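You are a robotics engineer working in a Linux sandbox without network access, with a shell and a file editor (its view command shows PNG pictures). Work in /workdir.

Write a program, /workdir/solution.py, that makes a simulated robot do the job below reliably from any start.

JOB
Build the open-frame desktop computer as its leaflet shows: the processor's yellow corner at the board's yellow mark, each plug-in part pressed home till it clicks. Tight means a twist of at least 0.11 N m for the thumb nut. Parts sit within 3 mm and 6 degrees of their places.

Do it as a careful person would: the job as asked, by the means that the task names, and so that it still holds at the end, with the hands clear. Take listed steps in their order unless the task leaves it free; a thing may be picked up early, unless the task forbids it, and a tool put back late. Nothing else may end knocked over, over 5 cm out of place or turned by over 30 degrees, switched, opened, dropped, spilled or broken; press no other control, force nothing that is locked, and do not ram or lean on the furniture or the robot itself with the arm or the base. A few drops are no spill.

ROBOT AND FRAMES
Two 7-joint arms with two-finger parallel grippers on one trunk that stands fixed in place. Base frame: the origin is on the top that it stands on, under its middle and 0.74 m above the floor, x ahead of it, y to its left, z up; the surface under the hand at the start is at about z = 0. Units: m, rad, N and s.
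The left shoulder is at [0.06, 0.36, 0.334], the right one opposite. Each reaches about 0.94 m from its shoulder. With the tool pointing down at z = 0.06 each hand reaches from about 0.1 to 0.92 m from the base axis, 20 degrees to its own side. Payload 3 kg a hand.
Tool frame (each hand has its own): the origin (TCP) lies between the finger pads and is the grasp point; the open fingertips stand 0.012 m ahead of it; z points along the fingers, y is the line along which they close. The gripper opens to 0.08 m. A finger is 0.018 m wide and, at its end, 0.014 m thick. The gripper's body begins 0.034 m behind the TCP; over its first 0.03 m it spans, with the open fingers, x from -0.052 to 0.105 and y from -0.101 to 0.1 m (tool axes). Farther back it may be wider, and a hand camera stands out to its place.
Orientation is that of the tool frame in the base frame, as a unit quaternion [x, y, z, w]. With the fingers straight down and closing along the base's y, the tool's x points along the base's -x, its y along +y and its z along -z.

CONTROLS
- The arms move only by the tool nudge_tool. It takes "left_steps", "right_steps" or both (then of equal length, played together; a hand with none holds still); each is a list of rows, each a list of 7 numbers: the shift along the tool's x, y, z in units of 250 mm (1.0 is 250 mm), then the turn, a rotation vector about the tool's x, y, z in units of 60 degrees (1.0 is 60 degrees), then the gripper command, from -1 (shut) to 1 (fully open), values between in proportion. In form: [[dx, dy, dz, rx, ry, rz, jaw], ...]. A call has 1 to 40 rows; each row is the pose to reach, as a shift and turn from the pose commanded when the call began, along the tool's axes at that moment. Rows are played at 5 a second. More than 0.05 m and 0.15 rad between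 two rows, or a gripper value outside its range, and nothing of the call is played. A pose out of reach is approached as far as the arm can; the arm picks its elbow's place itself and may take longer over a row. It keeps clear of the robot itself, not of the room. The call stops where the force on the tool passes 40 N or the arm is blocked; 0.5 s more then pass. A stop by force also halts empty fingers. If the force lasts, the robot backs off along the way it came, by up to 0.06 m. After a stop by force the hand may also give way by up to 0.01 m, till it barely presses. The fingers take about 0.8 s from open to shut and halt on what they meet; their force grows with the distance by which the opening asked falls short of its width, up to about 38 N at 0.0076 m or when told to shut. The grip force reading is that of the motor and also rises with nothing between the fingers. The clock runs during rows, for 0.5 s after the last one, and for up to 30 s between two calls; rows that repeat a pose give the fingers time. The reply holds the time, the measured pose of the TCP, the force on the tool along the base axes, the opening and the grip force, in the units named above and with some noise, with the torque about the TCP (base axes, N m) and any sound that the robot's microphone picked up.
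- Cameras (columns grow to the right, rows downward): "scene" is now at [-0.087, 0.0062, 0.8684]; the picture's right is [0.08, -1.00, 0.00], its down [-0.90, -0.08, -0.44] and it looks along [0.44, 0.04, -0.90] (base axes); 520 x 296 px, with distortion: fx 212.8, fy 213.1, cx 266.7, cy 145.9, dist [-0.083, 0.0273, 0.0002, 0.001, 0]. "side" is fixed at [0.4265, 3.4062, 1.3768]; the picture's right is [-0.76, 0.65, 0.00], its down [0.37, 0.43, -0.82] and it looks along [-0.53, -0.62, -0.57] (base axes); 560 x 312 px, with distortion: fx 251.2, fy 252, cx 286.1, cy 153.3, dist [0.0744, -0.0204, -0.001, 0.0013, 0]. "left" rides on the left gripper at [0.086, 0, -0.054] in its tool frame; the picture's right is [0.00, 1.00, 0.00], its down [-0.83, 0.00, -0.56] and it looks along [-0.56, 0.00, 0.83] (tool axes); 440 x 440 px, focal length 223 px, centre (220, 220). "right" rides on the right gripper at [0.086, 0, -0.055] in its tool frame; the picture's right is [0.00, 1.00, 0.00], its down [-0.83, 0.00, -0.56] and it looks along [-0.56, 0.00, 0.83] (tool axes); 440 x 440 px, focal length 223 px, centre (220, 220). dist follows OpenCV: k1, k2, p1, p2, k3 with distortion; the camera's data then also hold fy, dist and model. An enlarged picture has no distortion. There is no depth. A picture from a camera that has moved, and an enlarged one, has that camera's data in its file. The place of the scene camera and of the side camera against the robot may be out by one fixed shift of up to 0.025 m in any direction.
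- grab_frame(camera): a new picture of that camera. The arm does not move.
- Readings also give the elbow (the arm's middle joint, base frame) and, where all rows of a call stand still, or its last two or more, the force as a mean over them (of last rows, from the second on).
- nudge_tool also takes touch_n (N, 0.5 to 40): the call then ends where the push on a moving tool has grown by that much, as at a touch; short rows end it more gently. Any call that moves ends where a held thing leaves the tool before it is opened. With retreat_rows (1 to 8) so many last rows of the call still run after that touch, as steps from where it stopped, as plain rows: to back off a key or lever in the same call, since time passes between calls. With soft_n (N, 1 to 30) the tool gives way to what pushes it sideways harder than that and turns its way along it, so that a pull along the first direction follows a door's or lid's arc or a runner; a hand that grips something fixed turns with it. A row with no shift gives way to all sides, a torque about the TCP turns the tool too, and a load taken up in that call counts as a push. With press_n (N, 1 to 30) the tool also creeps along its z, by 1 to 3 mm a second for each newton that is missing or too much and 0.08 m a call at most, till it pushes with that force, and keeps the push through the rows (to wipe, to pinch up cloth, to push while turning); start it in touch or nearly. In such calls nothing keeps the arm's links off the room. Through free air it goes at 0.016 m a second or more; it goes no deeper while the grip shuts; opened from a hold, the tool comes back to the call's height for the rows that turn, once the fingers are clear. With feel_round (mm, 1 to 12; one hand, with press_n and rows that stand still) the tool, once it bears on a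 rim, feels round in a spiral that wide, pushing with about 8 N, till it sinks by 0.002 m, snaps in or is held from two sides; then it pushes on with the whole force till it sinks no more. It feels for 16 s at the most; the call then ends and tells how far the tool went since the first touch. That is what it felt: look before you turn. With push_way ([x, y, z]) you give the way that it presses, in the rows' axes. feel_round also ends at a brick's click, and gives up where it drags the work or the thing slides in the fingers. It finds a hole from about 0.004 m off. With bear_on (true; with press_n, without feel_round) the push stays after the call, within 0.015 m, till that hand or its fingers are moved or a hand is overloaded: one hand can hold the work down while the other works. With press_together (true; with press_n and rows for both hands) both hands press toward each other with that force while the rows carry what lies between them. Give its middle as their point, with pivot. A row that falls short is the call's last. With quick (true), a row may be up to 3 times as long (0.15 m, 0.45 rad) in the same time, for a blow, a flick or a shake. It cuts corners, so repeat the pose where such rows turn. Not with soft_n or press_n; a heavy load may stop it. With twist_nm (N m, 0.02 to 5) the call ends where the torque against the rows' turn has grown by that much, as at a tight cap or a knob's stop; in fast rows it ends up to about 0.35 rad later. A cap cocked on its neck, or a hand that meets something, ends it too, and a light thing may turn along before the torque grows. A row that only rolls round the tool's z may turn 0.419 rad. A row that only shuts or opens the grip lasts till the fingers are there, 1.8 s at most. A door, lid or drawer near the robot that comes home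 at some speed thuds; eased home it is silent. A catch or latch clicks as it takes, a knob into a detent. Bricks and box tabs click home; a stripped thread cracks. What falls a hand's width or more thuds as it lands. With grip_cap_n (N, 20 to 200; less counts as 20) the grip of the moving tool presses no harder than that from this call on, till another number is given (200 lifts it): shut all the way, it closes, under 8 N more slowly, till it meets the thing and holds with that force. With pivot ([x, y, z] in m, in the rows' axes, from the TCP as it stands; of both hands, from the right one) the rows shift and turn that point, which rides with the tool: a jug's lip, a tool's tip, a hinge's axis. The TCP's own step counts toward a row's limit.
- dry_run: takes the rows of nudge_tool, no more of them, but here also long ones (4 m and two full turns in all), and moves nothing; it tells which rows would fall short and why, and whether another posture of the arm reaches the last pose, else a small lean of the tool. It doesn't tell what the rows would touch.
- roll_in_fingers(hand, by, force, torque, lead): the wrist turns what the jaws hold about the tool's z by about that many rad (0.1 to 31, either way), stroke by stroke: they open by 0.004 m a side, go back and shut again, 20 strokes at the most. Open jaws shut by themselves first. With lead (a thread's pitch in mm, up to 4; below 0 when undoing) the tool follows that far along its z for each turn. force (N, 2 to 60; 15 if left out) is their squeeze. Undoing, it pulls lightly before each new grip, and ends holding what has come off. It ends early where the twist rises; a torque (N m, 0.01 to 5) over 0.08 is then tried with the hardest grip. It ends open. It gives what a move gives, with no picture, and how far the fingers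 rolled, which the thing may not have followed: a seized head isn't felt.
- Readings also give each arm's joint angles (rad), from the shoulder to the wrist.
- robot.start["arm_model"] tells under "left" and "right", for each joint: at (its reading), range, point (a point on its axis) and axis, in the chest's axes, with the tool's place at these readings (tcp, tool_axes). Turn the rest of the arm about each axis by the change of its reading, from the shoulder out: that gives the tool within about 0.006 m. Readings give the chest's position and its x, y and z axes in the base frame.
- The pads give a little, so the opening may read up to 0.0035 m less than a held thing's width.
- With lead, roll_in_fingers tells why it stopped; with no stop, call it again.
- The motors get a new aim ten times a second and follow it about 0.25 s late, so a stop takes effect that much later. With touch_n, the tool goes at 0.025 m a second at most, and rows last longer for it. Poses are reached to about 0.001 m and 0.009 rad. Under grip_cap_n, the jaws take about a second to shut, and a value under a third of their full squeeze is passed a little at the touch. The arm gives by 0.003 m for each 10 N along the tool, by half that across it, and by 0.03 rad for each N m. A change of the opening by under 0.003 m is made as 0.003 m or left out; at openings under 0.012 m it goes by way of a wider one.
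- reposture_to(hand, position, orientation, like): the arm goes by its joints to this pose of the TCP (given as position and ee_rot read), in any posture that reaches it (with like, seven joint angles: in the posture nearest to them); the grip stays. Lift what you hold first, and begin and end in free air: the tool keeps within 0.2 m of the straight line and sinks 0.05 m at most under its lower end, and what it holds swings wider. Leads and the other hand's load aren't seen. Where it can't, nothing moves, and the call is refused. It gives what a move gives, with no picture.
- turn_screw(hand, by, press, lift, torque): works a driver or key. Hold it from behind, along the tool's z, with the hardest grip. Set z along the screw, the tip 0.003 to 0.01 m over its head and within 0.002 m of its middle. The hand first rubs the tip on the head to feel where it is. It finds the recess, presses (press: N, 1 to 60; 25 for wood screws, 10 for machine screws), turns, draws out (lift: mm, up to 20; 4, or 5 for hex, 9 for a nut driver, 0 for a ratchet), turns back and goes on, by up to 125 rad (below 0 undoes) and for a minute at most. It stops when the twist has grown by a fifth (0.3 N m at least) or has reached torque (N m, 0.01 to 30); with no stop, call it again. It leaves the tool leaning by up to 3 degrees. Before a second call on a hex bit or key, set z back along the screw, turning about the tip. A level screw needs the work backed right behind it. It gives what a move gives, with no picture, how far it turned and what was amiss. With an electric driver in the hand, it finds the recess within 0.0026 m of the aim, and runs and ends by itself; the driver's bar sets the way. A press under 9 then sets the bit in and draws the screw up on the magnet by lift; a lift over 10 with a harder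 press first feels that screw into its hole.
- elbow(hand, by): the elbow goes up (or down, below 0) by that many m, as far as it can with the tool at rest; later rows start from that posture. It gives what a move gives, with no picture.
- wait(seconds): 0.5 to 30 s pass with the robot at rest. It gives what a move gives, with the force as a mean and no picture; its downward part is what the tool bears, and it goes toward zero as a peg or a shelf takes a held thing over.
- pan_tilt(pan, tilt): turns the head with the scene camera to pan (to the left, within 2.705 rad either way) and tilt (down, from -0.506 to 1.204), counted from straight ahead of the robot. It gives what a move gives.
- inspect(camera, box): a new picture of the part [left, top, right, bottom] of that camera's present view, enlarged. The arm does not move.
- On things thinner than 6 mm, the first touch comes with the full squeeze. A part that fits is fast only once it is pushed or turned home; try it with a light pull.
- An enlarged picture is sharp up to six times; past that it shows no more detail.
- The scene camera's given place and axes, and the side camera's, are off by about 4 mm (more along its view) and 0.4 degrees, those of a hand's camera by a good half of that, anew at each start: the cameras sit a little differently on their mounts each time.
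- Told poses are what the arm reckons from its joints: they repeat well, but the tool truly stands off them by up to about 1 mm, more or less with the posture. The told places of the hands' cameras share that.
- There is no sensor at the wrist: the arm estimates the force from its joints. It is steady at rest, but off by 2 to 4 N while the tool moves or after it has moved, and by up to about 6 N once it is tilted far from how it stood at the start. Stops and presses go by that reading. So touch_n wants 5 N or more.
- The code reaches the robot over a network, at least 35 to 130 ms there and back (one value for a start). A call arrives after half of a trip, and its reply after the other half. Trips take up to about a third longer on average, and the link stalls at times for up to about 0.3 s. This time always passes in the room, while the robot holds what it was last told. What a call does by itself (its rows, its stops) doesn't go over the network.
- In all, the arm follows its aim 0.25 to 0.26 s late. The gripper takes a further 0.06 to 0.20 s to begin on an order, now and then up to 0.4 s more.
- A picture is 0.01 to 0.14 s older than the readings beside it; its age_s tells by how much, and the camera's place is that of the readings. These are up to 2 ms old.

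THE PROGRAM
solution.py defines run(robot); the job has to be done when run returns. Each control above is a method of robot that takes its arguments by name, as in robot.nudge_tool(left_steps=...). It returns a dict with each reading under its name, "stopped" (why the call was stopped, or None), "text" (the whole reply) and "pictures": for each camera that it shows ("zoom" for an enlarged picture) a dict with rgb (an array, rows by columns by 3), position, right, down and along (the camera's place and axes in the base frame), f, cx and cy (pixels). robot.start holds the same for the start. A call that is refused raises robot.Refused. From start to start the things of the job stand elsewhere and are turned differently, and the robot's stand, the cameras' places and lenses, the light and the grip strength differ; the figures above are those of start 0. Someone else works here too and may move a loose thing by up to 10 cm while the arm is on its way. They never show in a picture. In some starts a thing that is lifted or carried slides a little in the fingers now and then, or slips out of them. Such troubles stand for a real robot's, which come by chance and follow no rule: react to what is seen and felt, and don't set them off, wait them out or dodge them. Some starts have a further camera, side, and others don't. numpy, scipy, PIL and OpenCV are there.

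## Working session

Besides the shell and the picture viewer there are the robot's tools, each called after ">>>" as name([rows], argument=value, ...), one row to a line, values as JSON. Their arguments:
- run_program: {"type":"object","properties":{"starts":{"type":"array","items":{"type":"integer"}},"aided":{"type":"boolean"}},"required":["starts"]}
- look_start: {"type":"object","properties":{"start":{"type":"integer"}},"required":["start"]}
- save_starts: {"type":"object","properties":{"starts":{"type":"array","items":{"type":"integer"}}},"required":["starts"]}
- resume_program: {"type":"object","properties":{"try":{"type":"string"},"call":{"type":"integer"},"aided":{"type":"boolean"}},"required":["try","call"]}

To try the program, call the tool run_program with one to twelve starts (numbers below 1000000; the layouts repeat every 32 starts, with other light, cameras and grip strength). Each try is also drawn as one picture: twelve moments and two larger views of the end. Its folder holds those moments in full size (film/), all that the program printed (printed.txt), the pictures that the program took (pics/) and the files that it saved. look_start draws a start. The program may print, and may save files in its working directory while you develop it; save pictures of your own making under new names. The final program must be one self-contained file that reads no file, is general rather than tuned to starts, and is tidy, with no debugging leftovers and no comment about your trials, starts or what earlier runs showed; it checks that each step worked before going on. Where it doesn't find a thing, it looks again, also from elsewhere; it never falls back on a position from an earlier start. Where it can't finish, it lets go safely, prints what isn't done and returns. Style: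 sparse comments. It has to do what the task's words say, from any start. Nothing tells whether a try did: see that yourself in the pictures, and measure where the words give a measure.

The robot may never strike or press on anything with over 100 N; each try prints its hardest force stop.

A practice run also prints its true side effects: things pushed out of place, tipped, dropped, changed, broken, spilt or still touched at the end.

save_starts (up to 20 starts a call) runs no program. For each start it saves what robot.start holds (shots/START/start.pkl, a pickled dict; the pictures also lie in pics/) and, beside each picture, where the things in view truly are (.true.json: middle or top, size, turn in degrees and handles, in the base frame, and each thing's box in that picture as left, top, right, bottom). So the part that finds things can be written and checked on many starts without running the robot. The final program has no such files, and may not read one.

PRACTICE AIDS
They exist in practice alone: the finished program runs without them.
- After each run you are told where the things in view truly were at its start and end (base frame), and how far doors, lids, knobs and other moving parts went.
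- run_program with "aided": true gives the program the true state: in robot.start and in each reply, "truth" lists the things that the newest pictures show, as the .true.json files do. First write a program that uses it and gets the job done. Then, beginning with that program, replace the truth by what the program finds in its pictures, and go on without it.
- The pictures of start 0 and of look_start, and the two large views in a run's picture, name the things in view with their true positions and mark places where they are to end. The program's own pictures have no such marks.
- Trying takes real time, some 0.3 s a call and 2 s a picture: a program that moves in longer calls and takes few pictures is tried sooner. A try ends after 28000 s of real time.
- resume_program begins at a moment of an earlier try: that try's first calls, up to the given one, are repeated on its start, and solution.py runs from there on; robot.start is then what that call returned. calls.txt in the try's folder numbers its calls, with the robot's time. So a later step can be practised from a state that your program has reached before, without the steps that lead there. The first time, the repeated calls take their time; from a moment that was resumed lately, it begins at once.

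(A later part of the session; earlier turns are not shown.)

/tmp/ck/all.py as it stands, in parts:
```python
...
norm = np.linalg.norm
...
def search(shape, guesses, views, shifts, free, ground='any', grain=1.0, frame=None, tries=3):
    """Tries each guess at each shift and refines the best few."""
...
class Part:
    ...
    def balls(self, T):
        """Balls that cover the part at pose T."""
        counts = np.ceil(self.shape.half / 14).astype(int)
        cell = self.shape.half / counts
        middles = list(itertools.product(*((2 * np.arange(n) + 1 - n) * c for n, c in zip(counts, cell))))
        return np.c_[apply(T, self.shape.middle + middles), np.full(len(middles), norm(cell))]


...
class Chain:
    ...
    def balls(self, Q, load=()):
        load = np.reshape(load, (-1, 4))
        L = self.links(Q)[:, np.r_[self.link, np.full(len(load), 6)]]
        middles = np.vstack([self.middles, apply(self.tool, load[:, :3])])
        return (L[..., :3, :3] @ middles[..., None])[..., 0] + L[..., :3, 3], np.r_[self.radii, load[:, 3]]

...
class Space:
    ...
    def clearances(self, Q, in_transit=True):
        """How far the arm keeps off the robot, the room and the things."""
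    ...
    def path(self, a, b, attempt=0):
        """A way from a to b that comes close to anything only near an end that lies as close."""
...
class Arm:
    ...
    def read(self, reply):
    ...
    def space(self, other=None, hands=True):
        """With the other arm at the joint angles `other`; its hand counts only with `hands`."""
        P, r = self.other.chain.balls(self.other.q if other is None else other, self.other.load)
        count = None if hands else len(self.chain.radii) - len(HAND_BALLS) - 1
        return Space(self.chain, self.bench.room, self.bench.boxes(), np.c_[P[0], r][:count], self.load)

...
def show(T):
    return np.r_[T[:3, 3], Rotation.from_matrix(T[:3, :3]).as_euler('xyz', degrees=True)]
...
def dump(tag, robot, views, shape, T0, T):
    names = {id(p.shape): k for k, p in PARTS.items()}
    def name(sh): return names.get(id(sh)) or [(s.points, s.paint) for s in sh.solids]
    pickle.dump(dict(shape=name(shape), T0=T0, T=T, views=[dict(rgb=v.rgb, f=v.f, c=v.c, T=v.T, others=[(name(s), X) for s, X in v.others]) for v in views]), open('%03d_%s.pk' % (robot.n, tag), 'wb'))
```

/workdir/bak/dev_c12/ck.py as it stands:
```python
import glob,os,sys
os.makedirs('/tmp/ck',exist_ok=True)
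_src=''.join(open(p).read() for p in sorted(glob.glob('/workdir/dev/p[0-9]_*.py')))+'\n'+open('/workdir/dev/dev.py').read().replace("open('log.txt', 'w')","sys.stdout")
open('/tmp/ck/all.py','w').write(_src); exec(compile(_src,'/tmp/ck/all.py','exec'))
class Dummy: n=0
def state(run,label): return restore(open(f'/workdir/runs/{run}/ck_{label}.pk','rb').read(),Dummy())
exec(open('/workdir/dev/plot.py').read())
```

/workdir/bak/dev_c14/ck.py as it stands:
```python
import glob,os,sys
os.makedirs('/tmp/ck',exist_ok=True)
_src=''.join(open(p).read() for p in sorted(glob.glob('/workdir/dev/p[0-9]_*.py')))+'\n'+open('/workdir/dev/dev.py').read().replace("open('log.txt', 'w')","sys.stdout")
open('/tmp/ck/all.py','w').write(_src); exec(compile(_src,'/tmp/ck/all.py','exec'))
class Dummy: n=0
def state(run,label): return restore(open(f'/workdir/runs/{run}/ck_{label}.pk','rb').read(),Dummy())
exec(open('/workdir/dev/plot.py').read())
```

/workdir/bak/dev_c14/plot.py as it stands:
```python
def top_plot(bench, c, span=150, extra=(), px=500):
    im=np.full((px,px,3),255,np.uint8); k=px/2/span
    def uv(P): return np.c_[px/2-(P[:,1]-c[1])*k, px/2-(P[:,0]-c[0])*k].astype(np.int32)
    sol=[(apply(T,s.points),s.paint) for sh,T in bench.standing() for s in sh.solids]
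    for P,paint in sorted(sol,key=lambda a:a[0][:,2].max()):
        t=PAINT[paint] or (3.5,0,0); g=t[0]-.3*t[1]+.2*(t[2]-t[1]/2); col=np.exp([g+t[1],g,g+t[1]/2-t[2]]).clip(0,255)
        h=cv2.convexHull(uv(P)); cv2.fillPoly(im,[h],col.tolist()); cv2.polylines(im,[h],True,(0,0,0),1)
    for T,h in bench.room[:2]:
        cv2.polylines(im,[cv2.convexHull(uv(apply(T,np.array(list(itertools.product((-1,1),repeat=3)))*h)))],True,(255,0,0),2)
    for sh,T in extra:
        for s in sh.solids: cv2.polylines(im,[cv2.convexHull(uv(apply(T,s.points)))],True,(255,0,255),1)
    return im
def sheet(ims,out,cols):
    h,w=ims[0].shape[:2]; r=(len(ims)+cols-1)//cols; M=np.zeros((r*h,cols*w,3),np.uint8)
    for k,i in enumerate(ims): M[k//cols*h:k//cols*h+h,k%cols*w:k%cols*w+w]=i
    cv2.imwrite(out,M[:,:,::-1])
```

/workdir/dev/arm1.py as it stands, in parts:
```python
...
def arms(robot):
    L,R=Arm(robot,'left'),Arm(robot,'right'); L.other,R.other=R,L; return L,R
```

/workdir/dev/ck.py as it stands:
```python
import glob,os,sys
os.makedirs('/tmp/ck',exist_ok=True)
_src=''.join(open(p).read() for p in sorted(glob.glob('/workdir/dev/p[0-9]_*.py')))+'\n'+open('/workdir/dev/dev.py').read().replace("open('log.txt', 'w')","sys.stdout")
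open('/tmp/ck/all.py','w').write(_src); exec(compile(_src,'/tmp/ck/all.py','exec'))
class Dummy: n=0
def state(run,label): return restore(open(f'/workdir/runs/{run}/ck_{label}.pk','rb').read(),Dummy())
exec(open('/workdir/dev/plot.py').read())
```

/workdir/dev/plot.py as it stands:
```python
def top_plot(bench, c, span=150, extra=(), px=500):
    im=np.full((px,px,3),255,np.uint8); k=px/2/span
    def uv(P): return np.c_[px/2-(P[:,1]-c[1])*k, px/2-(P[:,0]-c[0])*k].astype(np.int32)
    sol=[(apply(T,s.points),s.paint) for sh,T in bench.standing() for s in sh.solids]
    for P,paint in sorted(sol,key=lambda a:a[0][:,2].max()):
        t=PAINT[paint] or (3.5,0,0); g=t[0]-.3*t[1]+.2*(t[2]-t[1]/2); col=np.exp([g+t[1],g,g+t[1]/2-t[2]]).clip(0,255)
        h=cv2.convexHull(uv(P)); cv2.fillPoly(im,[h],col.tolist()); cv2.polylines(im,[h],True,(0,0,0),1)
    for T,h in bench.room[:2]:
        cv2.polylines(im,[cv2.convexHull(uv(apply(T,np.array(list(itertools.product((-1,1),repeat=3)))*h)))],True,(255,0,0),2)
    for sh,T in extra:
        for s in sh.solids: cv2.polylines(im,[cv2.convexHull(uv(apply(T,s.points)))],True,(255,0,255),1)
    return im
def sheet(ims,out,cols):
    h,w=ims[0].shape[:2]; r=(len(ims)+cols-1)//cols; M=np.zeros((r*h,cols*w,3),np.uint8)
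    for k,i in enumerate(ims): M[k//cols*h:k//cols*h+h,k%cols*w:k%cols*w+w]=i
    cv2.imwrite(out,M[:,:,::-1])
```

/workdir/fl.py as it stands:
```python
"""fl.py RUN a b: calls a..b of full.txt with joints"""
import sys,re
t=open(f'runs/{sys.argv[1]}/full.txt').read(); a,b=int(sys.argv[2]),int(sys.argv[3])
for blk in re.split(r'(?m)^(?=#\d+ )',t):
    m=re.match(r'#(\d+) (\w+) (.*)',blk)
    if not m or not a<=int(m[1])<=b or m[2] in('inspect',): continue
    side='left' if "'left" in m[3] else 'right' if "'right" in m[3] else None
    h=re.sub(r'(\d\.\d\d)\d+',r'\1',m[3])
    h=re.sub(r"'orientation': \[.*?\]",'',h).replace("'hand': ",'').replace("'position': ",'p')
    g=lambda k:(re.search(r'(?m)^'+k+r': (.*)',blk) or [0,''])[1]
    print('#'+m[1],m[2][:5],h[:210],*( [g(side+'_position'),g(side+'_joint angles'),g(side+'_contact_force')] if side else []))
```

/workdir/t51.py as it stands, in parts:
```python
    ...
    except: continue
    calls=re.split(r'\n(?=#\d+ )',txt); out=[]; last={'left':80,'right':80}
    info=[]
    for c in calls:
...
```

View /workdir/runs/041_start15/film.png

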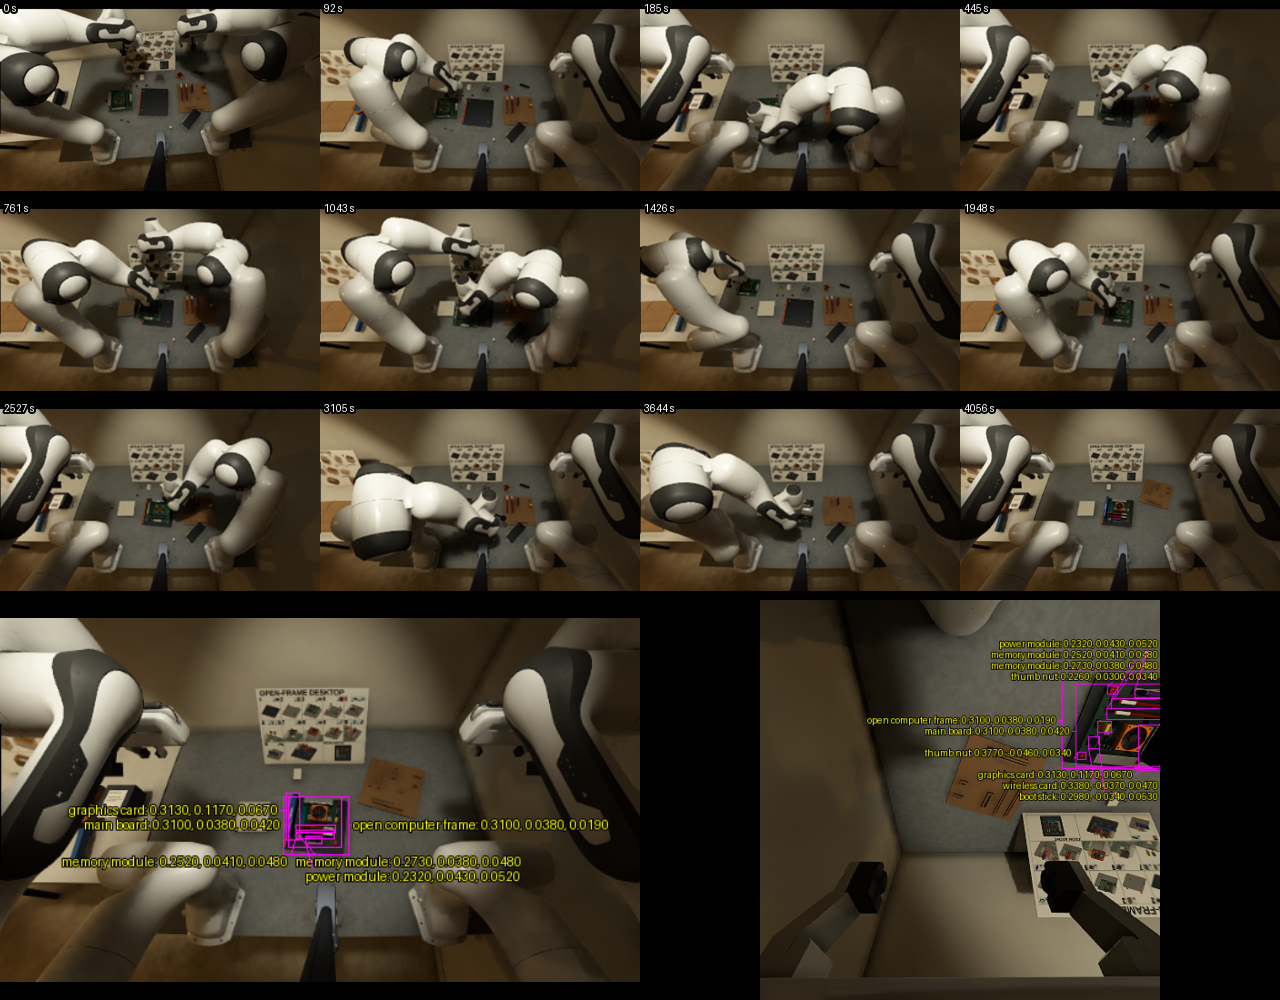

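```bash
cd /workdir && grep -n -B12 -A14 '^#1746' runs/041_start12/log.txt | cut -c1-330; python3 fl.py 041_start12 1738 1756 | cut -c1-260; grep overview runs/041_start12/log.txt | cut -c1-600; grep -h 'leant\|hardest press' runs/04*/log.txt runs/03*/log.txt | wc -l; grep -l 'leant' runs/0[34]*/log.txt
```

```text
714-push 75.8 3.9 -0.11
715-push 75.5 8.4 -0.16
716-push 74.6 10.3 -0.13
717-push 74.3 12.1 -0.15
718-push 74.3 12.1 0
719-push 73.6 15.4 0
720-push 73.2 16.9 0
721-#1735 nudge_tool {} z 70.4 F -1.5,4.5,12.9 Mz 0.38 w 49.4 heard: snap
722-push 70.4 13.5 0
723-pushed 0.5,-0.3,1.5
724-== checkpoint 1 call 1739 t 3140.5 real 2505
725-plan graphics card 9.09 right grip 55.8,-0.2,37.5,-90.0,0.0,-180.0 depth 14 open 73.0 326.1,-470.3,16.8,-180.0,0.0,179.7 5.4,-7.6,71.5,180.0,0.0,180.0
726:#1746 reposture_to {} z 197.2 F -0.6,-0.4,-2.2 Mz 0.14 w 73.2 the right forearm leant on something, up to 75 N | hardest press of base, trunk or arm so far: 72 N | stopped (right hand): the arm was blocked; the commanded pose is now the measured one
727-#1747 reposture_to {} z 201.5 F -0.5,0.2,-2.7 Mz 0.0 w 73.2 the right forearm leant on something, up to 37 N | hardest press of base, trunk or arm so far: 72 N | stopped (right hand): the arm was blocked (forearm on something outside); the commanded pose is now the measured one
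728-glide failed right 320.1,-464.9,237.2,-179.4,-3.3,-178.1 False
729-#1748 reposture_to {} z 219.5 F -2.4,-0.2,-1.6 Mz 0.23 w 73.2 the right forearm leant on something, up to 126 N | hardest press of base, trunk or arm so far: 98 N | stopped (right hand): the arm was blocked (forearm on something outside); the commanded pose is now the measured one
730-glide failed right 346.3,-475.6,229.5,-179.5,-3.2,-178.2 False
731-#1749 reposture_to {} z 211.3 F -1.8,1.2,-1.8 Mz 0.19 w 73.2 the right forearm leant on something, up to 35 N | hardest press of base, trunk or arm so far: 98 N | stopped (right hand): the arm was blocked; the commanded pose is now the measured one
732-#1750 reposture_to {} z 222.8 F -1.2,1.1,-2.2 Mz 0.02 w 73.2 the right forearm leant on something, up to 26 N | hardest press of base, trunk or arm so far: 98 N | stopped (right hand): the arm was blocked (forearm on something outside); the commanded pose is now the measured one
733-glide failed right 328.3,-472.7,291.3,180.0,-0.9,-179.9 False
734-#1751 reposture_to {} z 251.9 F -0.5,0.9,-1.2 Mz 0.06 w 73.2 the right forearm leant on something, up to 150 N | hardest press of base, trunk or arm so far: 110 N | stopped (right hand): the arm was blocked (forearm on something outside); the commanded pose is now the measured one
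735-glide failed right 380.3,-495.8,278.8,180.0,-1.0,-179.9 False
736-#1752 reposture_to {} z 218.1 F -1.7,0.8,-2.3 Mz 0.12 w 73.2 the right forearm leant on something, up to 28 N | hardest press of base, trunk or arm so far: 110 N | stopped (right hand): the arm was blocked; the commanded pose is now the measured one
737-go failed right 326.1,-470.3,208.8,180.0,0.0,179.7 False
738-plan graphics card 9.36 right grip 81.0,-0.2,37.5,-90.0,0.0,-180.0 depth 14 open 73.0 351.3,-470.4,16.8,180.0,0.0,179.7 18.0,-7.6,71.5,180.0,0.0,180.0
739-#1753 nudge_tool {} z 218.2 F -1.6,0.6,-2.4 Mz 0.12 w 73.2 hardest press of base, trunk or arm so far: 110 N
740-#1754 reposture_to {} z 227.5 F -0.3,0.2,-2.6 Mz 0.12 w 73.2 the right forearm leant on something, up to 46 N | hardest press of base, trunk or arm so far: 110 N | stopped (right hand): the arm was blocked (forearm on something outside); the commanded pose is now the measured one
#1738 nudge {'left_steps': ([0.00, -0.0, -0.12, 0.0, 0.0, 0.0, 0.36], 4)}  [0.2287, -0.0869, 0.0984] [1.162, 0.243, 0.044, 2.47, -0.033, 0.435, -0.34] [-0.5, 1.9, 0.4]
#1739 repos {'left', p[0.22, -0.08, 0.10], 'like': [1.15, 0.21, 0.04, 2.47, -0.02, 0.45, -0.35], }  [0.2288, -0.0879, 0.1085] [1.161, 0.218, 0.047, 2.468, -0.03, 0.461, -0.34] [0.3, 1.8, 0.8]
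#1740 nudge {'right_steps': ([0.0, 0.0, 0.0, 0.0, 0.0, 0.0, 0.82], 1)}  [0.2601, -0.3598, 0.4798] [0.002, -1.138, 0.0, 2.541, -0.002, 1.742, 0.003] [-1.1, 2.0, -1.4]
#1741 repos {'left', p[0.39, 0.13, 0.34], 'like': [0.58, -0.46, 0.02, 2.50, -0.01, 1.10, -0.17], }  [0.3911, 0.1347, 0.3455] [0.567, -0.463, 0.035, 2.505, -0.005, 1.098, -0.176] [-0.3, 2.9, 1.8]
#1742 repos {'left', p[0.26, 0.36, 0.48], 'like': [2.73e-06, -1.13, -1.34e-05, 2.54, -3.12e-05, 1.73, -4.74e-05], }  [0.2598, 0.3595, 0.4802] [0.0, -1.141, 0.003, 2.541, 0.0, 1.74, 0.005] [1.2, 0.9, 1.4]
#1743 repos {'right', p[0.29, -0.48, 0.29], 'like': [-0.85, -0.58, 0.70, 2.67, -0.24, 1.50, 0.01], }  [0.2903, -0.484, 0.2954] [-0.81, -0.572, 0.668, 2.681, -0.267, 1.511, 0.042] [-3.1, 0.4, 0.9]
#1744 repos {'right', p[0.21, -0.49, 0.13], 'like': [-1.70, -0.03, 1.41, 2.81, -0.49, 1.27, 0.03], }  [0.2137, -0.4987, 0.131] [-1.627, -0.031, 1.337, 2.819, -0.501, 1.276, 0.04] [-4.6, 0.6, -0.3]
#1745 repos {'right', p[0.27, -0.44, 0.12], 'like': [-2.55, 0.51, 2.12, 2.95, -0.74, 1.03, 0.05], }  [0.2759, -0.448, 0.1296] [-2.538, 0.531, 2.1, 2.955, -0.759, 1.047, 0.061] [-2.0, -1.0, -1.7]
#1746 repos {'right', p[0.32, -0.47, 0.20], 'like': [-2.81, 0.88, 2.26, 2.97, -0.78, 0.99, 0.17], }  [0.3201, -0.4649, 0.1972] [-2.637, 0.998, 2.093, 2.951, -0.948, 1.159, 0.283] [-0.6, -0.4, -2.2]
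#1747 repos {'right', p[0.32, -0.46, 0.23], 'like': [-2.64, 1.07, 2.21, 2.90, -0.84, 1.28, 0.25], }  [0.3203, -0.4651, 0.2015] [-2.674, 0.969, 2.142, 2.953, -0.899, 1.134, 0.251] [-0.5, 0.2, -2.7]
#1748 repos {'right', p[0.34, -0.47, 0.22], 'like': [-2.59, 0.93, 2.16, 2.84, -0.83, 1.17, 0.23], }  [0.3362, -0.4741, 0.2195] [-2.648, 0.929, 2.171, 2.883, -0.834, 1.148, 0.223] [-2.4, -0.2, -1.6]
#1749 repos {'right', p[0.32, -0.47, 0.20], 'like': [-2.81, 0.88, 2.26, 2.97, -0.78, 0.99, 0.17], }  [0.3283, -0.4727, 0.2113] [-2.651, 1.031, 2.108, 2.929, -0.935, 1.164, 0.288] [-1.8, 1.2, -1.8]
#1750 repos {'right', p[0.32, -0.47, 0.29], 'like': [-2.64, 1.13, 2.32, 2.81, -0.74, 1.38, 0.25], }  [0.3287, -0.4741, 0.2228] [-2.693, 1.005, 2.178, 2.92, -0.864, 1.155, 0.244] [-1.2, 1.1, -2.2]
#1751 repos {'right', p[0.38, -0.49, 0.27], 'like': [-2.54, 0.91, 2.19, 2.69, -0.75, 1.23, 0.21], }  [0.3551, -0.4909, 0.2519] [-2.655, 0.934, 2.211, 2.806, -0.777, 1.168, 0.197] [-0.5, 0.9, -1.2]
#1752 repos {'right', p[0.32, -0.47, 0.20], 'like': [-2.81, 0.88, 2.26, 2.97, -0.78, 0.99, 0.17], }  [0.3312, -0.4768, 0.2181] [-2.656, 1.038, 2.119, 2.916, -0.923, 1.169, 0.281] [-1.7, 0.8, -2.3]
#1753 nudge {'right_steps': ([0.0, 0.0, 0.0, 0.0, 0.0, 0.0, 0.82], 1)}  [0.3313, -0.477, 0.2182] [-2.656, 1.038, 2.119, 2.915, -0.923, 1.171, 0.279] [-1.6, 0.6, -2.4]
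#1754 repos {'right', p[0.33, -0.47, 0.24], 'like': [-2.66, 1.08, 2.20, 2.88, -0.84, 1.25, 0.26], }  [0.331, -0.4777, 0.2275] [-2.697, 1.011, 2.182, 2.911, -0.86, 1.161, 0.244] [-0.3, 0.2, -2.6]
#1755 repos {'right', p[0.45, -0.34, 0.28], 'like': [-2.57, 0.61, 2.76, 2.87, -1.41, 0.82, 0.39], }  [0.4518, -0.3452, 0.2867] [-2.313, 0.7, 2.531, 2.866, -1.494, 0.993, 0.414] [0.8, 0.0, -0.2]
#1756 repos {'right', p[0.39, -0.30, 0.13], 'like': [-1.87, 0.42, 1.92, 2.84, -0.99, 0.66, 0.18], }  [0.3965, -0.3024, 0.136] [-1.855, 0.449, 1.897, 2.845, -1.016, 0.679, 0.197] [-0.4, 0.1, -0.8]
overview [('frame', np.float64(1.07), array([219.63,   3.07,   0.  ,  -0.01,  -0.  , -89.28])), ('main board', np.float64(0.59), array([252.93, 240.05,  23.  ,  -0.  ,   0.  , -87.39])), ('card holder', np.float64(1.05), array([ 249.63, -255.05,   -0.  ,   -0.02,    0.01,  -89.69]))] 0.71 485.0,6.4,-11.2,-0.4,-0.1,-89.9
58
runs/038_start13/log.txt
runs/041_start12/log.txt
```

View /workdir/runs/041_start12/film.png

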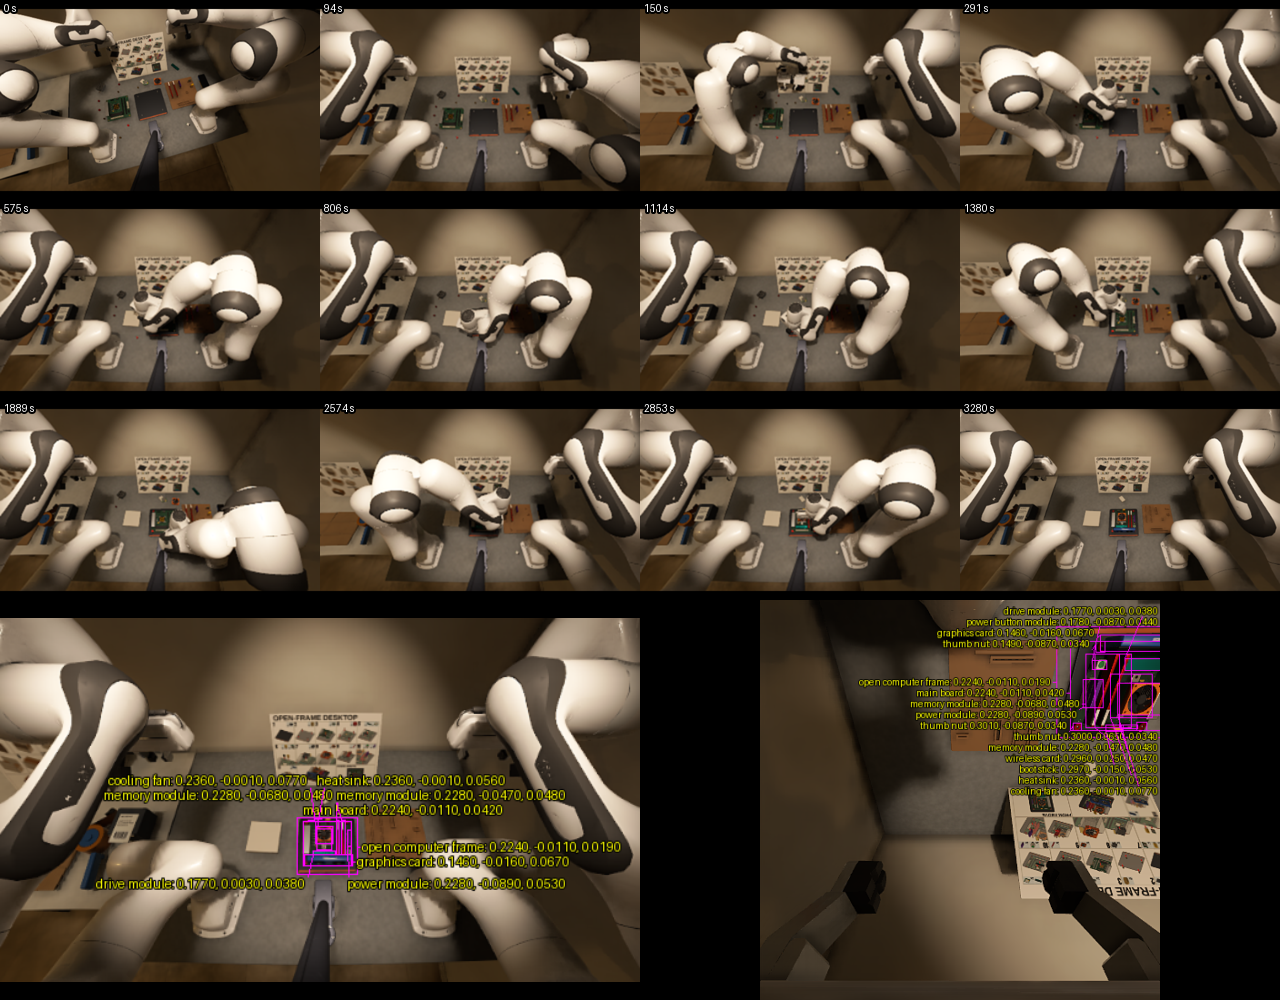

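```bash
cd /workdir && grep leant runs/038_start13/log.txt | cut -c1-250 | head -5; cat > t45.py <<'E'
import sys; sys.path.insert(0,'/workdir/dev')
exec(open('/workdir/dev/ck.py').read())
j=state('041_start12','1'); b=j.bench; arm=b.arms[1]
print('room',[(show(T).round(),h) for T,h in b.room],'mat',show(b.mat))
for q in [[-2.538, 0.531, 2.1, 2.955, -0.759, 1.047, 0.061],[-2.637, 0.998, 2.093, 2.951, -0.948, 1.159, 0.283],[-2.674, 0.969, 2.142, 2.953, -0.899, 1.134, 0.251],[-2.648, 0.929, 2.171, 2.883, -0.834, 1.148, 0.223],[-2.655, 0.934, 2.211, 2.806, -0.777, 1.168, 0.197],[-2.81, 0.88, 2.26, 2.97, -0.78, 0.99, 0.17],[-2.64, 1.13, 2.32, 2.81, -0.74, 1.38, 0.25]]:
    B,r=arm.chain.balls(np.array(q)); B=B[0]
    i=np.argmin(B[:,1]-r); print(q,'ymin ball',i,B[i].round(),r[i],'edge',(B[i,1]-r[i]).round(), arm.space().clearances(np.array(q)).round())
E
python3 t45.py; grep -n -A12 '^#1746' runs/041_start12/full.txt | cut -c1-400 | grep -i 'elbow\|leant\|position'; grep -A25 '^#1748' runs/041_start12/full.txt | cut -c1-200 | grep -i 'right_elbow'
```

```text
#1024 nudge_tool {'touch_n': 14} z 155.7 F 2.2,-0.6,-0.4 Mz 0.0 w 50.0 the right forearm leant on something, up to 15 N
room [(array([1165.,    0.,    0.,    0.,    0.,    0.]), array([ 500, 2000, 2000])), (array([    0., -1121.,     0.,     0.,     0.,     0.]), array([2000,  500, 2000])), (array([   0., 1121.,    0.,    0.,    0.,    0.]), array([2000,  500,  200])), (array([611.,  -7., 105.,   0.,  27.,   0.]), array([ 62, 212, 152]))] mat [710.91   0.99   0.     0.     0.     0.  ]
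[-2.538, 0.531, 2.1, 2.955, -0.759, 1.047, 0.061] ymin ball 5 [ -20. -535.  604.] 62.0 edge -597.0 [[19. 24. 98.]]
[-2.637, 0.998, 2.093, 2.951, -0.948, 1.159, 0.283] ymin ball 7 [ -23. -579.  553.] 60.0 edge -639.0 [[ 10. -18. 166.]]
[-2.674, 0.969, 2.142, 2.953, -0.899, 1.134, 0.251] ymin ball 5 [-129. -566.  512.] 62.0 edge -628.0 [[ 14.  -7. 171.]]
[-2.648, 0.929, 2.171, 2.883, -0.834, 1.148, 0.223] ymin ball 5 [-115. -567.  524.] 62.0 edge -629.0 [[ 38.  -8. 189.]]
[-2.655, 0.934, 2.211, 2.806, -0.777, 1.168, 0.197] ymin ball 5 [-116. -565.  526.] 62.0 edge -627.0 [[ 65.  -6. 221.]]
[-2.81, 0.88, 2.26, 2.97, -0.78, 0.99, 0.17] ymin ball 10 [ 147. -557.  483.] 42.0 edge -599.0 [[ 21.  22. 178.]]
[-2.64, 1.13, 2.32, 2.81, -0.74, 1.38, 0.25] ymin ball 5 [-138. -580.  483.] 62.0 edge -642.0 [[ 71. -21. 262.]]
33613:#1746 reposture_to {'hand': 'right', 'position': [0.3261026872518422, -0.47027588100340006, 0.20879999999999996], 'like': [-2.814785438265525, 0.8848838037873693, 2.260254636450467, 2.972391576115737, -0.7897703586063975, 0.9985277934467395, 0.17761496509321947], 'orientation': [0.0029132562066304557, 0.9999957564601335, 1.5265631368911206e-16, 0.0]} 
33615-left_position: [0.2599, 0.3596, 0.48]
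33622-left_elbow: [-0.192, 0.3601, 0.5411]
33623-right_position: [0.3201, -0.4649, 0.1972]
right_elbow: [-0.1061, -0.5269, 0.5611]
```

```bash
cd /workdir && cat > t46.py <<'E'
import sys,re,ast,glob; sys.path.insert(0,'/workdir/dev')
exec(open('/workdir/dev/ck.py').read())
j=state('041_start12','1'); b=j.bench
print(b.arms[0].chain.limits.T, b.arms[1].chain.limits.T)
rows=[]
for f in sorted(glob.glob('runs/041_*/full.txt')):
    txt=open(f).read()
    for blk in re.split(r'\n(?=#\d+ )',txt):
        if ' reposture_to ' in blk[:25] and 'REFUSED' not in blk:
            head=blk.split('\n')[0]; d=ast.literal_eval(head[head.index('{'):].strip())
            q=np.array(ast.literal_eval(re.search(d['hand']+r'_joint angles: (\[.*?\])',blk).group(1)))
            rows.append((f.split('/')[1],head.split()[0],d['hand'],np.array(d['like']),q,'stopped' in blk))
import pickle; pickle.dump(rows,open('v/rep.pk','wb'))
dev=np.array([np.abs(r[3]-r[4]).max() for r in rows]); print(len(rows),np.percentile(dev,[50,90,99,99.9]))
L=b.arms[0].chain.limits
mar=np.array([np.minimum(r[3]-L[:,0],L[:,1]-r[3]) for r in rows]); marq=np.array([np.minimum(r[4]-L[:,0],L[:,1]-r[4]) for r in rows])
print('min margins like',mar.min(0),'got',marq.min(0))
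for i in np.argsort(-dev)[:40]:
    r=rows[i]; ch=b.arms[r[2]=='right'].chain; e=norm(ch.balls(r[3])[0][0]-ch.balls(r[4])[0][0],axis=1).max()
    print(r[0][4:],r[1],r[2][0],r[3],r[4]-r[3],'m%.2f@%d'%(mar[i].min(),mar[i].argmin()),'e%.0f'%e,'STOP'*r[5])
E
python3 t46.py
```

```text
[[-2.86 -1.73 -2.86  0.1  -2.86 -0.58 -3.65]
 [ 2.86  1.73  2.86  3.04  2.86  3.12  2.08]] [[-2.86 -1.73 -2.86  0.1  -2.86 -0.58 -3.65]
 [ 2.86  1.73  2.86  3.04  2.86  3.12  2.08]]
3055 [0.01 0.05 0.15 0.35]
min margins like [0.03 0.24 0.1  0.02 0.04 0.03 0.03] got [0.02 0.27 0.32 0.02 0.03 0.02 0.02]
start1 #1420 l [-0.04  0.37  0.01  2.04  0.11  1.32 -0.14] [ 0.15  0.   -0.01  0.44 -0.11 -1.02 -0.32] m1.00@3 e195 STOP
start6 #1490 r [ 0.76 -0.02  0.02  2.63 -0.01  0.53 -0.79] [-0.38 -0.    0.39  0.    0.02 -0.   -0.01] m0.40@3 e21 
start9 #1661 r [ 0.89  0.02 -0.37  2.05  0.72  1.76 -3.23] [-0.35 -0.    0.36 -0.   -0.01 -0.    0.01] m0.41@6 e19 
start15 #471 l [ 1.84 -0.   -1.26  2.74  0.01  0.4   2.04] [-0.35  0.    0.35  0.   -0.   -0.   -0.  ] m0.03@6 e19 
start8 #1151 r [ 0.04 -0.01 -0.    2.91  0.    0.24 -1.56] [ 0.32 -0.   -0.33  0.   -0.02 -0.    0.01] m0.12@3 e18 
start12 #1800 l [ 1.37 -0.    0.01  2.58 -0.    0.57 -0.2 ] [-0.32 -0.    0.32  0.    0.   -0.   -0.  ] m0.46@3 e17 
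start12 #1755 r [-2.58  0.61  2.76  2.87 -1.42  0.82  0.4 ] [ 0.26  0.09 -0.23 -0.01 -0.08  0.17  0.02] m0.10@2 e60 
start3 #685 l [ 0.55 -0.01  0.12  2.74  0.3   0.63 -2.67] [-0.25 -0.    0.25  0.    0.    0.01 -0.01] m0.30@3 e14 
start9 #1443 r [ 0.64  0.01 -0.03  2.68 -0.    0.45  0.59] [-0.24 -0.    0.24  0.    0.   -0.   -0.01] m0.35@3 e13 
start12 #1750 r [-2.65  1.14  2.32  2.82 -0.74  1.38  0.25] [-0.04 -0.13 -0.14  0.1  -0.12 -0.23 -0.01] m0.21@0 e68 STOP
start3 #1592 r [ 0.47 -0.04 -0.01  2.9  -0.    0.28 -1.15] [ 0.21 -0.   -0.21 -0.   -0.03  0.    0.02] m0.14@3 e11 
start13 #1531 r [ 0.4  -0.02 -0.    2.88  0.    0.28 -1.19] [ 0.21  0.   -0.21 -0.    0.    0.   -0.01] m0.16@3 e11 
start13 #1642 l [ 0.84 -0.03 -0.31  2.17  0.66  1.06 -2.4 ] [-0.2  -0.    0.2   0.    0.01 -0.    0.  ] m0.86@3 e11 
start12 #1461 l [ 0.18 -0.04  0.14  2.57  0.3   0.76 -1.23] [ 0.19 -0.   -0.19  0.   -0.01 -0.    0.01] m0.46@3 e11 
start1 #1470 r [ 1.08 -0.04 -0.03  2.65 -0.04  0.55 -0.53] [-0.19  0.    0.19  0.    0.01 -0.   -0.01] m0.39@3 e11 
start3 #1655 r [ 1.34  0.18  0.94  3.    1.78 -0.14  0.93] [ 0.1   0.   -0.12 -0.04  0.16  0.   -0.18] m0.03@3 e19 
start13 #1663 r [ 0.91  0.05  0.    2.31  0.26  0.78 -1.07] [-0.18 -0.    0.18  0.01 -0.01 -0.01  0.01] m0.73@3 e10 
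start9 #1520 l [ 0.6  -0.04 -0.08  2.44  0.12  0.85  0.43] [-0.18 -0.    0.18 -0.    0.    0.    0.  ] m0.60@3 e10 
start12 #1564 r [ 1.85 -0.81 -0.54  2.67 -1.33 -0.21  1.12] [ 0.03 -0.03  0.    0.04  0.18  0.03 -0.18] m0.37@5 e19 
start8 #1019 r [ 1.04  0.04  0.01  2.7  -0.01  0.41 -2.01] [-0.18  0.    0.18 -0.   -0.02  0.    0.02] m0.34@3 e10 
start15 #526 l [0.44 0.   0.11 2.77 0.29 0.33 1.74] [ 0.18  0.   -0.18 -0.    0.01  0.   -0.01] m0.26@3 e10 
start8 #1167 r [ 0.61  0.03 -0.    2.74 -0.    0.37  0.69] [ 0.18  0.   -0.18  0.    0.02 -0.   -0.02] m0.30@3 e10 
start12 #1746 r [-2.81  0.88  2.26  2.97 -0.79  1.    0.18] [ 0.18  0.11 -0.17 -0.02 -0.16  0.16  0.11] m0.05@0 e64 STOP
start1 #649 r [ 1.36 -0.01 -0.61  2.82 -0.02  0.32  0.2 ] [-0.17  0.    0.17 -0.    0.    0.   -0.  ] m0.21@3 e10 
start12 #1752 r [-2.81  0.88  2.26  2.97 -0.79  1.    0.18] [ 0.16  0.15 -0.14 -0.06 -0.13  0.17  0.1 ] m0.05@0 e68 STOP
start15 #2536 r [ 1.06  0.06 -0.02  2.53  0.01  0.55  1.13] [-0.17 -0.    0.16 -0.   -0.02  0.    0.01] m0.51@3 e9 
start9 #1413 r [ 0.82  0.06  0.03  2.66 -0.    0.42 -0.74] [-0.17  0.    0.16 -0.   -0.02  0.    0.01] m0.37@3 e9 
start12 #1749 r [-2.81  0.88  2.26  2.97 -0.79  1.    0.18] [ 0.16  0.15 -0.15 -0.04 -0.15  0.17  0.11] m0.05@0 e68 STOP
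start8 #1252 r [ 0.8   0.01 -0.04  2.67  0.01  0.46  0.83] [-0.16 -0.    0.16 -0.   -0.    0.   -0.  ] m0.37@3 e9 
start12 #1549 r [ 0.96 -0.07 -0.06  2.82 -0.01  0.39  0.92] [-0.16 -0.    0.16  0.    0.03  0.   -0.02] m0.21@3 e9 
start12 #656 l [ 1.04 -0.02  0.01  2.83 -0.    0.32 -1.76] [-0.15  0.    0.16 -0.    0.02 -0.   -0.01] m0.20@3 e8 
start8 #1642 l [ 0.59  0.07 -0.35  2.29  1.42  1.34 -0.98] [-0.15 -0.    0.15 -0.   -0.01 -0.    0.  ] m0.75@3 e8 
start15 #2520 r [ 0.46  0.01 -0.    2.83  0.    0.3  -1.07] [ 0.15 -0.   -0.15 -0.    0.02  0.   -0.02] m0.20@3 e8 
start12 #1747 r [-2.65  1.08  2.21  2.91 -0.84  1.29  0.26] [-0.02 -0.11 -0.07  0.05 -0.06 -0.15 -0.01] m0.13@3 e36 STOP
start8 #1660 l [ 0.88  0.04 -0.02  2.57  0.02  0.54  0.76] [-0.15 -0.    0.15  0.   -0.02 -0.    0.01] m0.47@3 e8 
start12 #1515 r [ 0.63  0.   -0.02  2.5   0.64  1.    0.03] [-0.15 -0.    0.15  0.   -0.   -0.    0.  ] m0.53@3 e8 
start13 #1500 l [ 0.54 -0.76  0.25  3.01 -0.51 -0.11  0.68] [ 0.01 -0.    0.04  0.01  0.15 -0.   -0.1 ] m0.03@3 e12 
start9 #213 r [ 1.11 -0.08 -0.5   2.96 -0.15  0.25  1.07] [-0.13  0.    0.14  0.    0.05  0.   -0.04] m0.08@3 e7 
start13 #502 l [ 0.76  0.04  0.01  2.76  0.    0.35 -2.74] [-0.14  0.    0.14 -0.   -0.01  0.01  0.01] m0.28@3 e8 
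start12 #157 l [ 1.12 -0.06 -0.02  2.94 -0.01  0.26  1.12] [-0.13 -0.    0.14  0.    0.03 -0.   -0.03] m0.10@3 e7 
```

```bash
cd /workdir && cat > t47.py <<'E'
import sys,re,ast,glob; sys.path.insert(0,'/workdir/dev')
exec(open('/workdir/dev/ck.py').read())
j=state('041_start12','1'); b=j.bench
rows=[]
for f in sorted(glob.glob('runs/0[34]*/full.txt')):
    if f<'runs/034': continue
    txt=open(f).read()
    for blk in re.split(r'\n(?=#\d+ )',txt):
        if ' reposture_to ' in blk[:25] and 'REFUSED' not in blk and 'stopped' not in blk:
            head=blk.split('\n')[0]; d=ast.literal_eval(head[head.index('{'):].strip())
            if 'like' not in d: continue
            q=np.array(ast.literal_eval(re.search(d['hand']+r'_joint angles: (\[.*?\])',blk).group(1)))
            rows.append((f.split('/')[1],head.split()[0],d['hand'],np.array(d['like']),q))
L=b.arms[0].chain.limits
mar=np.array([np.minimum(r[3]-L[:,0],L[:,1]-r[3]) for r in rows]); mq=np.array([np.minimum(r[4]-L[:,0],L[:,1]-r[4]) for r in rows])
ch=b.arms[0].chain
e=norm(ch.balls(np.array([r[3] for r in rows]))[0]-ch.balls(np.array([r[4] for r in rows]))[0],axis=2)[:,2:].max(1)
print(len(rows),np.percentile(e,[50,90,99,99.9]))
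for k in range(7):
    out=[]
    for lo,hi in (0,.06),(.06,.1),(.1,.15),(.15,.2),(.2,.3),(.3,.5):
        s=(mar[:,k]>=lo)&(mar[:,k]<hi)&(mar.argmin(1)==k)
        out.append('%4d e%3.0f/%3.0f m%.2f'%(s.sum(),np.median(e[s]),e[s].max(),np.median(mq[s,k])) if s.any() else ' '*19)
    print(k,' | '.join(out))
for i in np.argsort(-e)[:14]:
    r=rows[i]; print(r[0],r[1],r[2][0],r[3],r[4]-r[3],'m%.2f@%d'%(mar[i].min(),mar[i].argmin()),'e%.0f'%e[i])
E
python3 t47.py
```

```text
11279 [  1.53   4.33  14.79 178.75]
0   16 e  7/ 10 m0.05 |    2 e  2/  3 m0.07 |   18 e 12/378 m0.16 |    6 e  8/189 m0.21 |   10 e  9/ 28 m0.31 |   10 e  9/ 17 m0.48
1    1 e  9/  9 m0.06 |                     |    2 e289/523 m0.54 |    2 e116/119 m0.41 |    6 e 76/386 m0.39 |   21 e  5/292 m0.38
2                     |    1 e 37/ 37 m0.04 |    5 e 15/295 m0.15 |    1 e  5/  5 m0.19 |                     |                    
3  171 e  4/ 23 m0.03 |  199 e  2/ 42 m0.08 |  219 e  2/ 46 m0.12 |  263 e  2/ 25 m0.17 |  744 e  1/152 m0.26 | 2976 e  1/192 m0.44
4    5 e  2/ 10 m0.05 |    2 e  6/  7 m0.04 |    1 e  3/  3 m0.13 |    2 e  3/  3 m0.16 |    4 e  2/  6 m0.28 |    3 e  4/  7 m0.34
5   64 e  5/ 43 m0.03 |   32 e  3/ 41 m0.08 |   26 e  3/ 17 m0.14 |   35 e  4/ 62 m0.17 |   48 e  4/120 m0.26 |   19 e 10/ 22 m0.40
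6   10 e  3/ 17 m0.04 |    6 e  2/  3 m0.08 |   10 e  3/ 12 m0.13 |   25 e  2/ 11 m0.19 |   46 e  2/ 18 m0.25 |   93 e  1/ 13 m0.41
038_start9 #551 l [ 1.86 -1.63 -0.02  2.2   0.46  1.24 -0.98] [-2.36  0.72 -0.29 -0.04  1.89  1.78 -0.26] m0.10@1 e523
038_start8 #910 r [ 0.5  -1.52  0.42  1.8   0.34  0.38  0.8 ] [ 1.45  0.89  0.26 -0.09 -2.2   0.93  0.92] m0.21@1 e386
038_start9 #561 l [ 2.76 -1.17 -0.09  1.74  0.43  2.07  0.83] [-1.72  0.33 -0.16 -0.24  0.52  0.9  -1.18] m0.10@0 e378
038_start8 #376 l [-0.28  1.13  2.76  2.08 -0.39  2.91 -3.41] [ 2.01 -2.12 -2.73  0.18 -0.33 -0.54  5.14] m0.10@2 e295
038_start8 #1218 l [ 1.05 -1.3   0.76  1.75 -0.24  1.04 -0.2 ] [ 0.95  0.87  0.12 -0.09 -1.17  0.69  0.52] m0.43@1 e292
038_start8 #1219 l [ 0.4  -1.51  0.44  2.05  0.1   1.42 -0.07] [ 0.85  0.46  0.08 -0.05 -0.75  0.22  0.65] m0.22@1 e269
036_start13 #1379 r [-1.11 -1.26  0.66  2.14 -1.13  2.21  0.3 ] [ 0.92  0.56 -0.15 -0.07 -0.4   0.78  0.26] m0.47@1 e257
038_start9 #461 r [ 2.76 -1.28 -0.06  1.62  0.66  0.65  1.34] [-0.94  0.24 -0.38 -0.06  1.08  0.7  -0.26] m0.10@0 e236
038_start8 #1209 l [ 0.3  -1.1   0.33  0.77  1.51  0.92  0.  ] [ 0.53  0.73  1.48  0.02 -2.44 -0.18  0.67] m0.63@1 e220
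038_start8 #1304 r [ 2.76 -1.24 -0.18  1.54  0.67  0.7   1.27] [-0.85  0.3  -0.36 -0.06  1.03  0.64 -0.23] m0.10@0 e216
038_start9 #610 l [ 1.43 -1.24 -0.41  2.73  1.03  1.27  1.2 ] [-0.64  0.18  0.29 -0.04  0.28  0.51 -0.18] m0.31@3 e192
038_start8 #776 r [ 2.68 -0.97 -0.29  2.11  1.24  1.59  0.19] [-0.84  0.13  0.24 -0.02  0.43  0.58 -0.05] m0.18@0 e189
038_start8 #1884 l [ 2.5  -1.43  1.09  2.77  1.47  0.53 -0.24] [ 0.27  0.39 -0.15  0.07 -0.5  -0.41  0.3 ] m0.27@3 e152
038_start8 #1885 l [ 1.65 -1.49  0.77  2.67  1.2   0.84 -0.08] [ 0.34  0.28 -0.12  0.05 -0.44 -0.34  0.27] m0.24@1 e142
```

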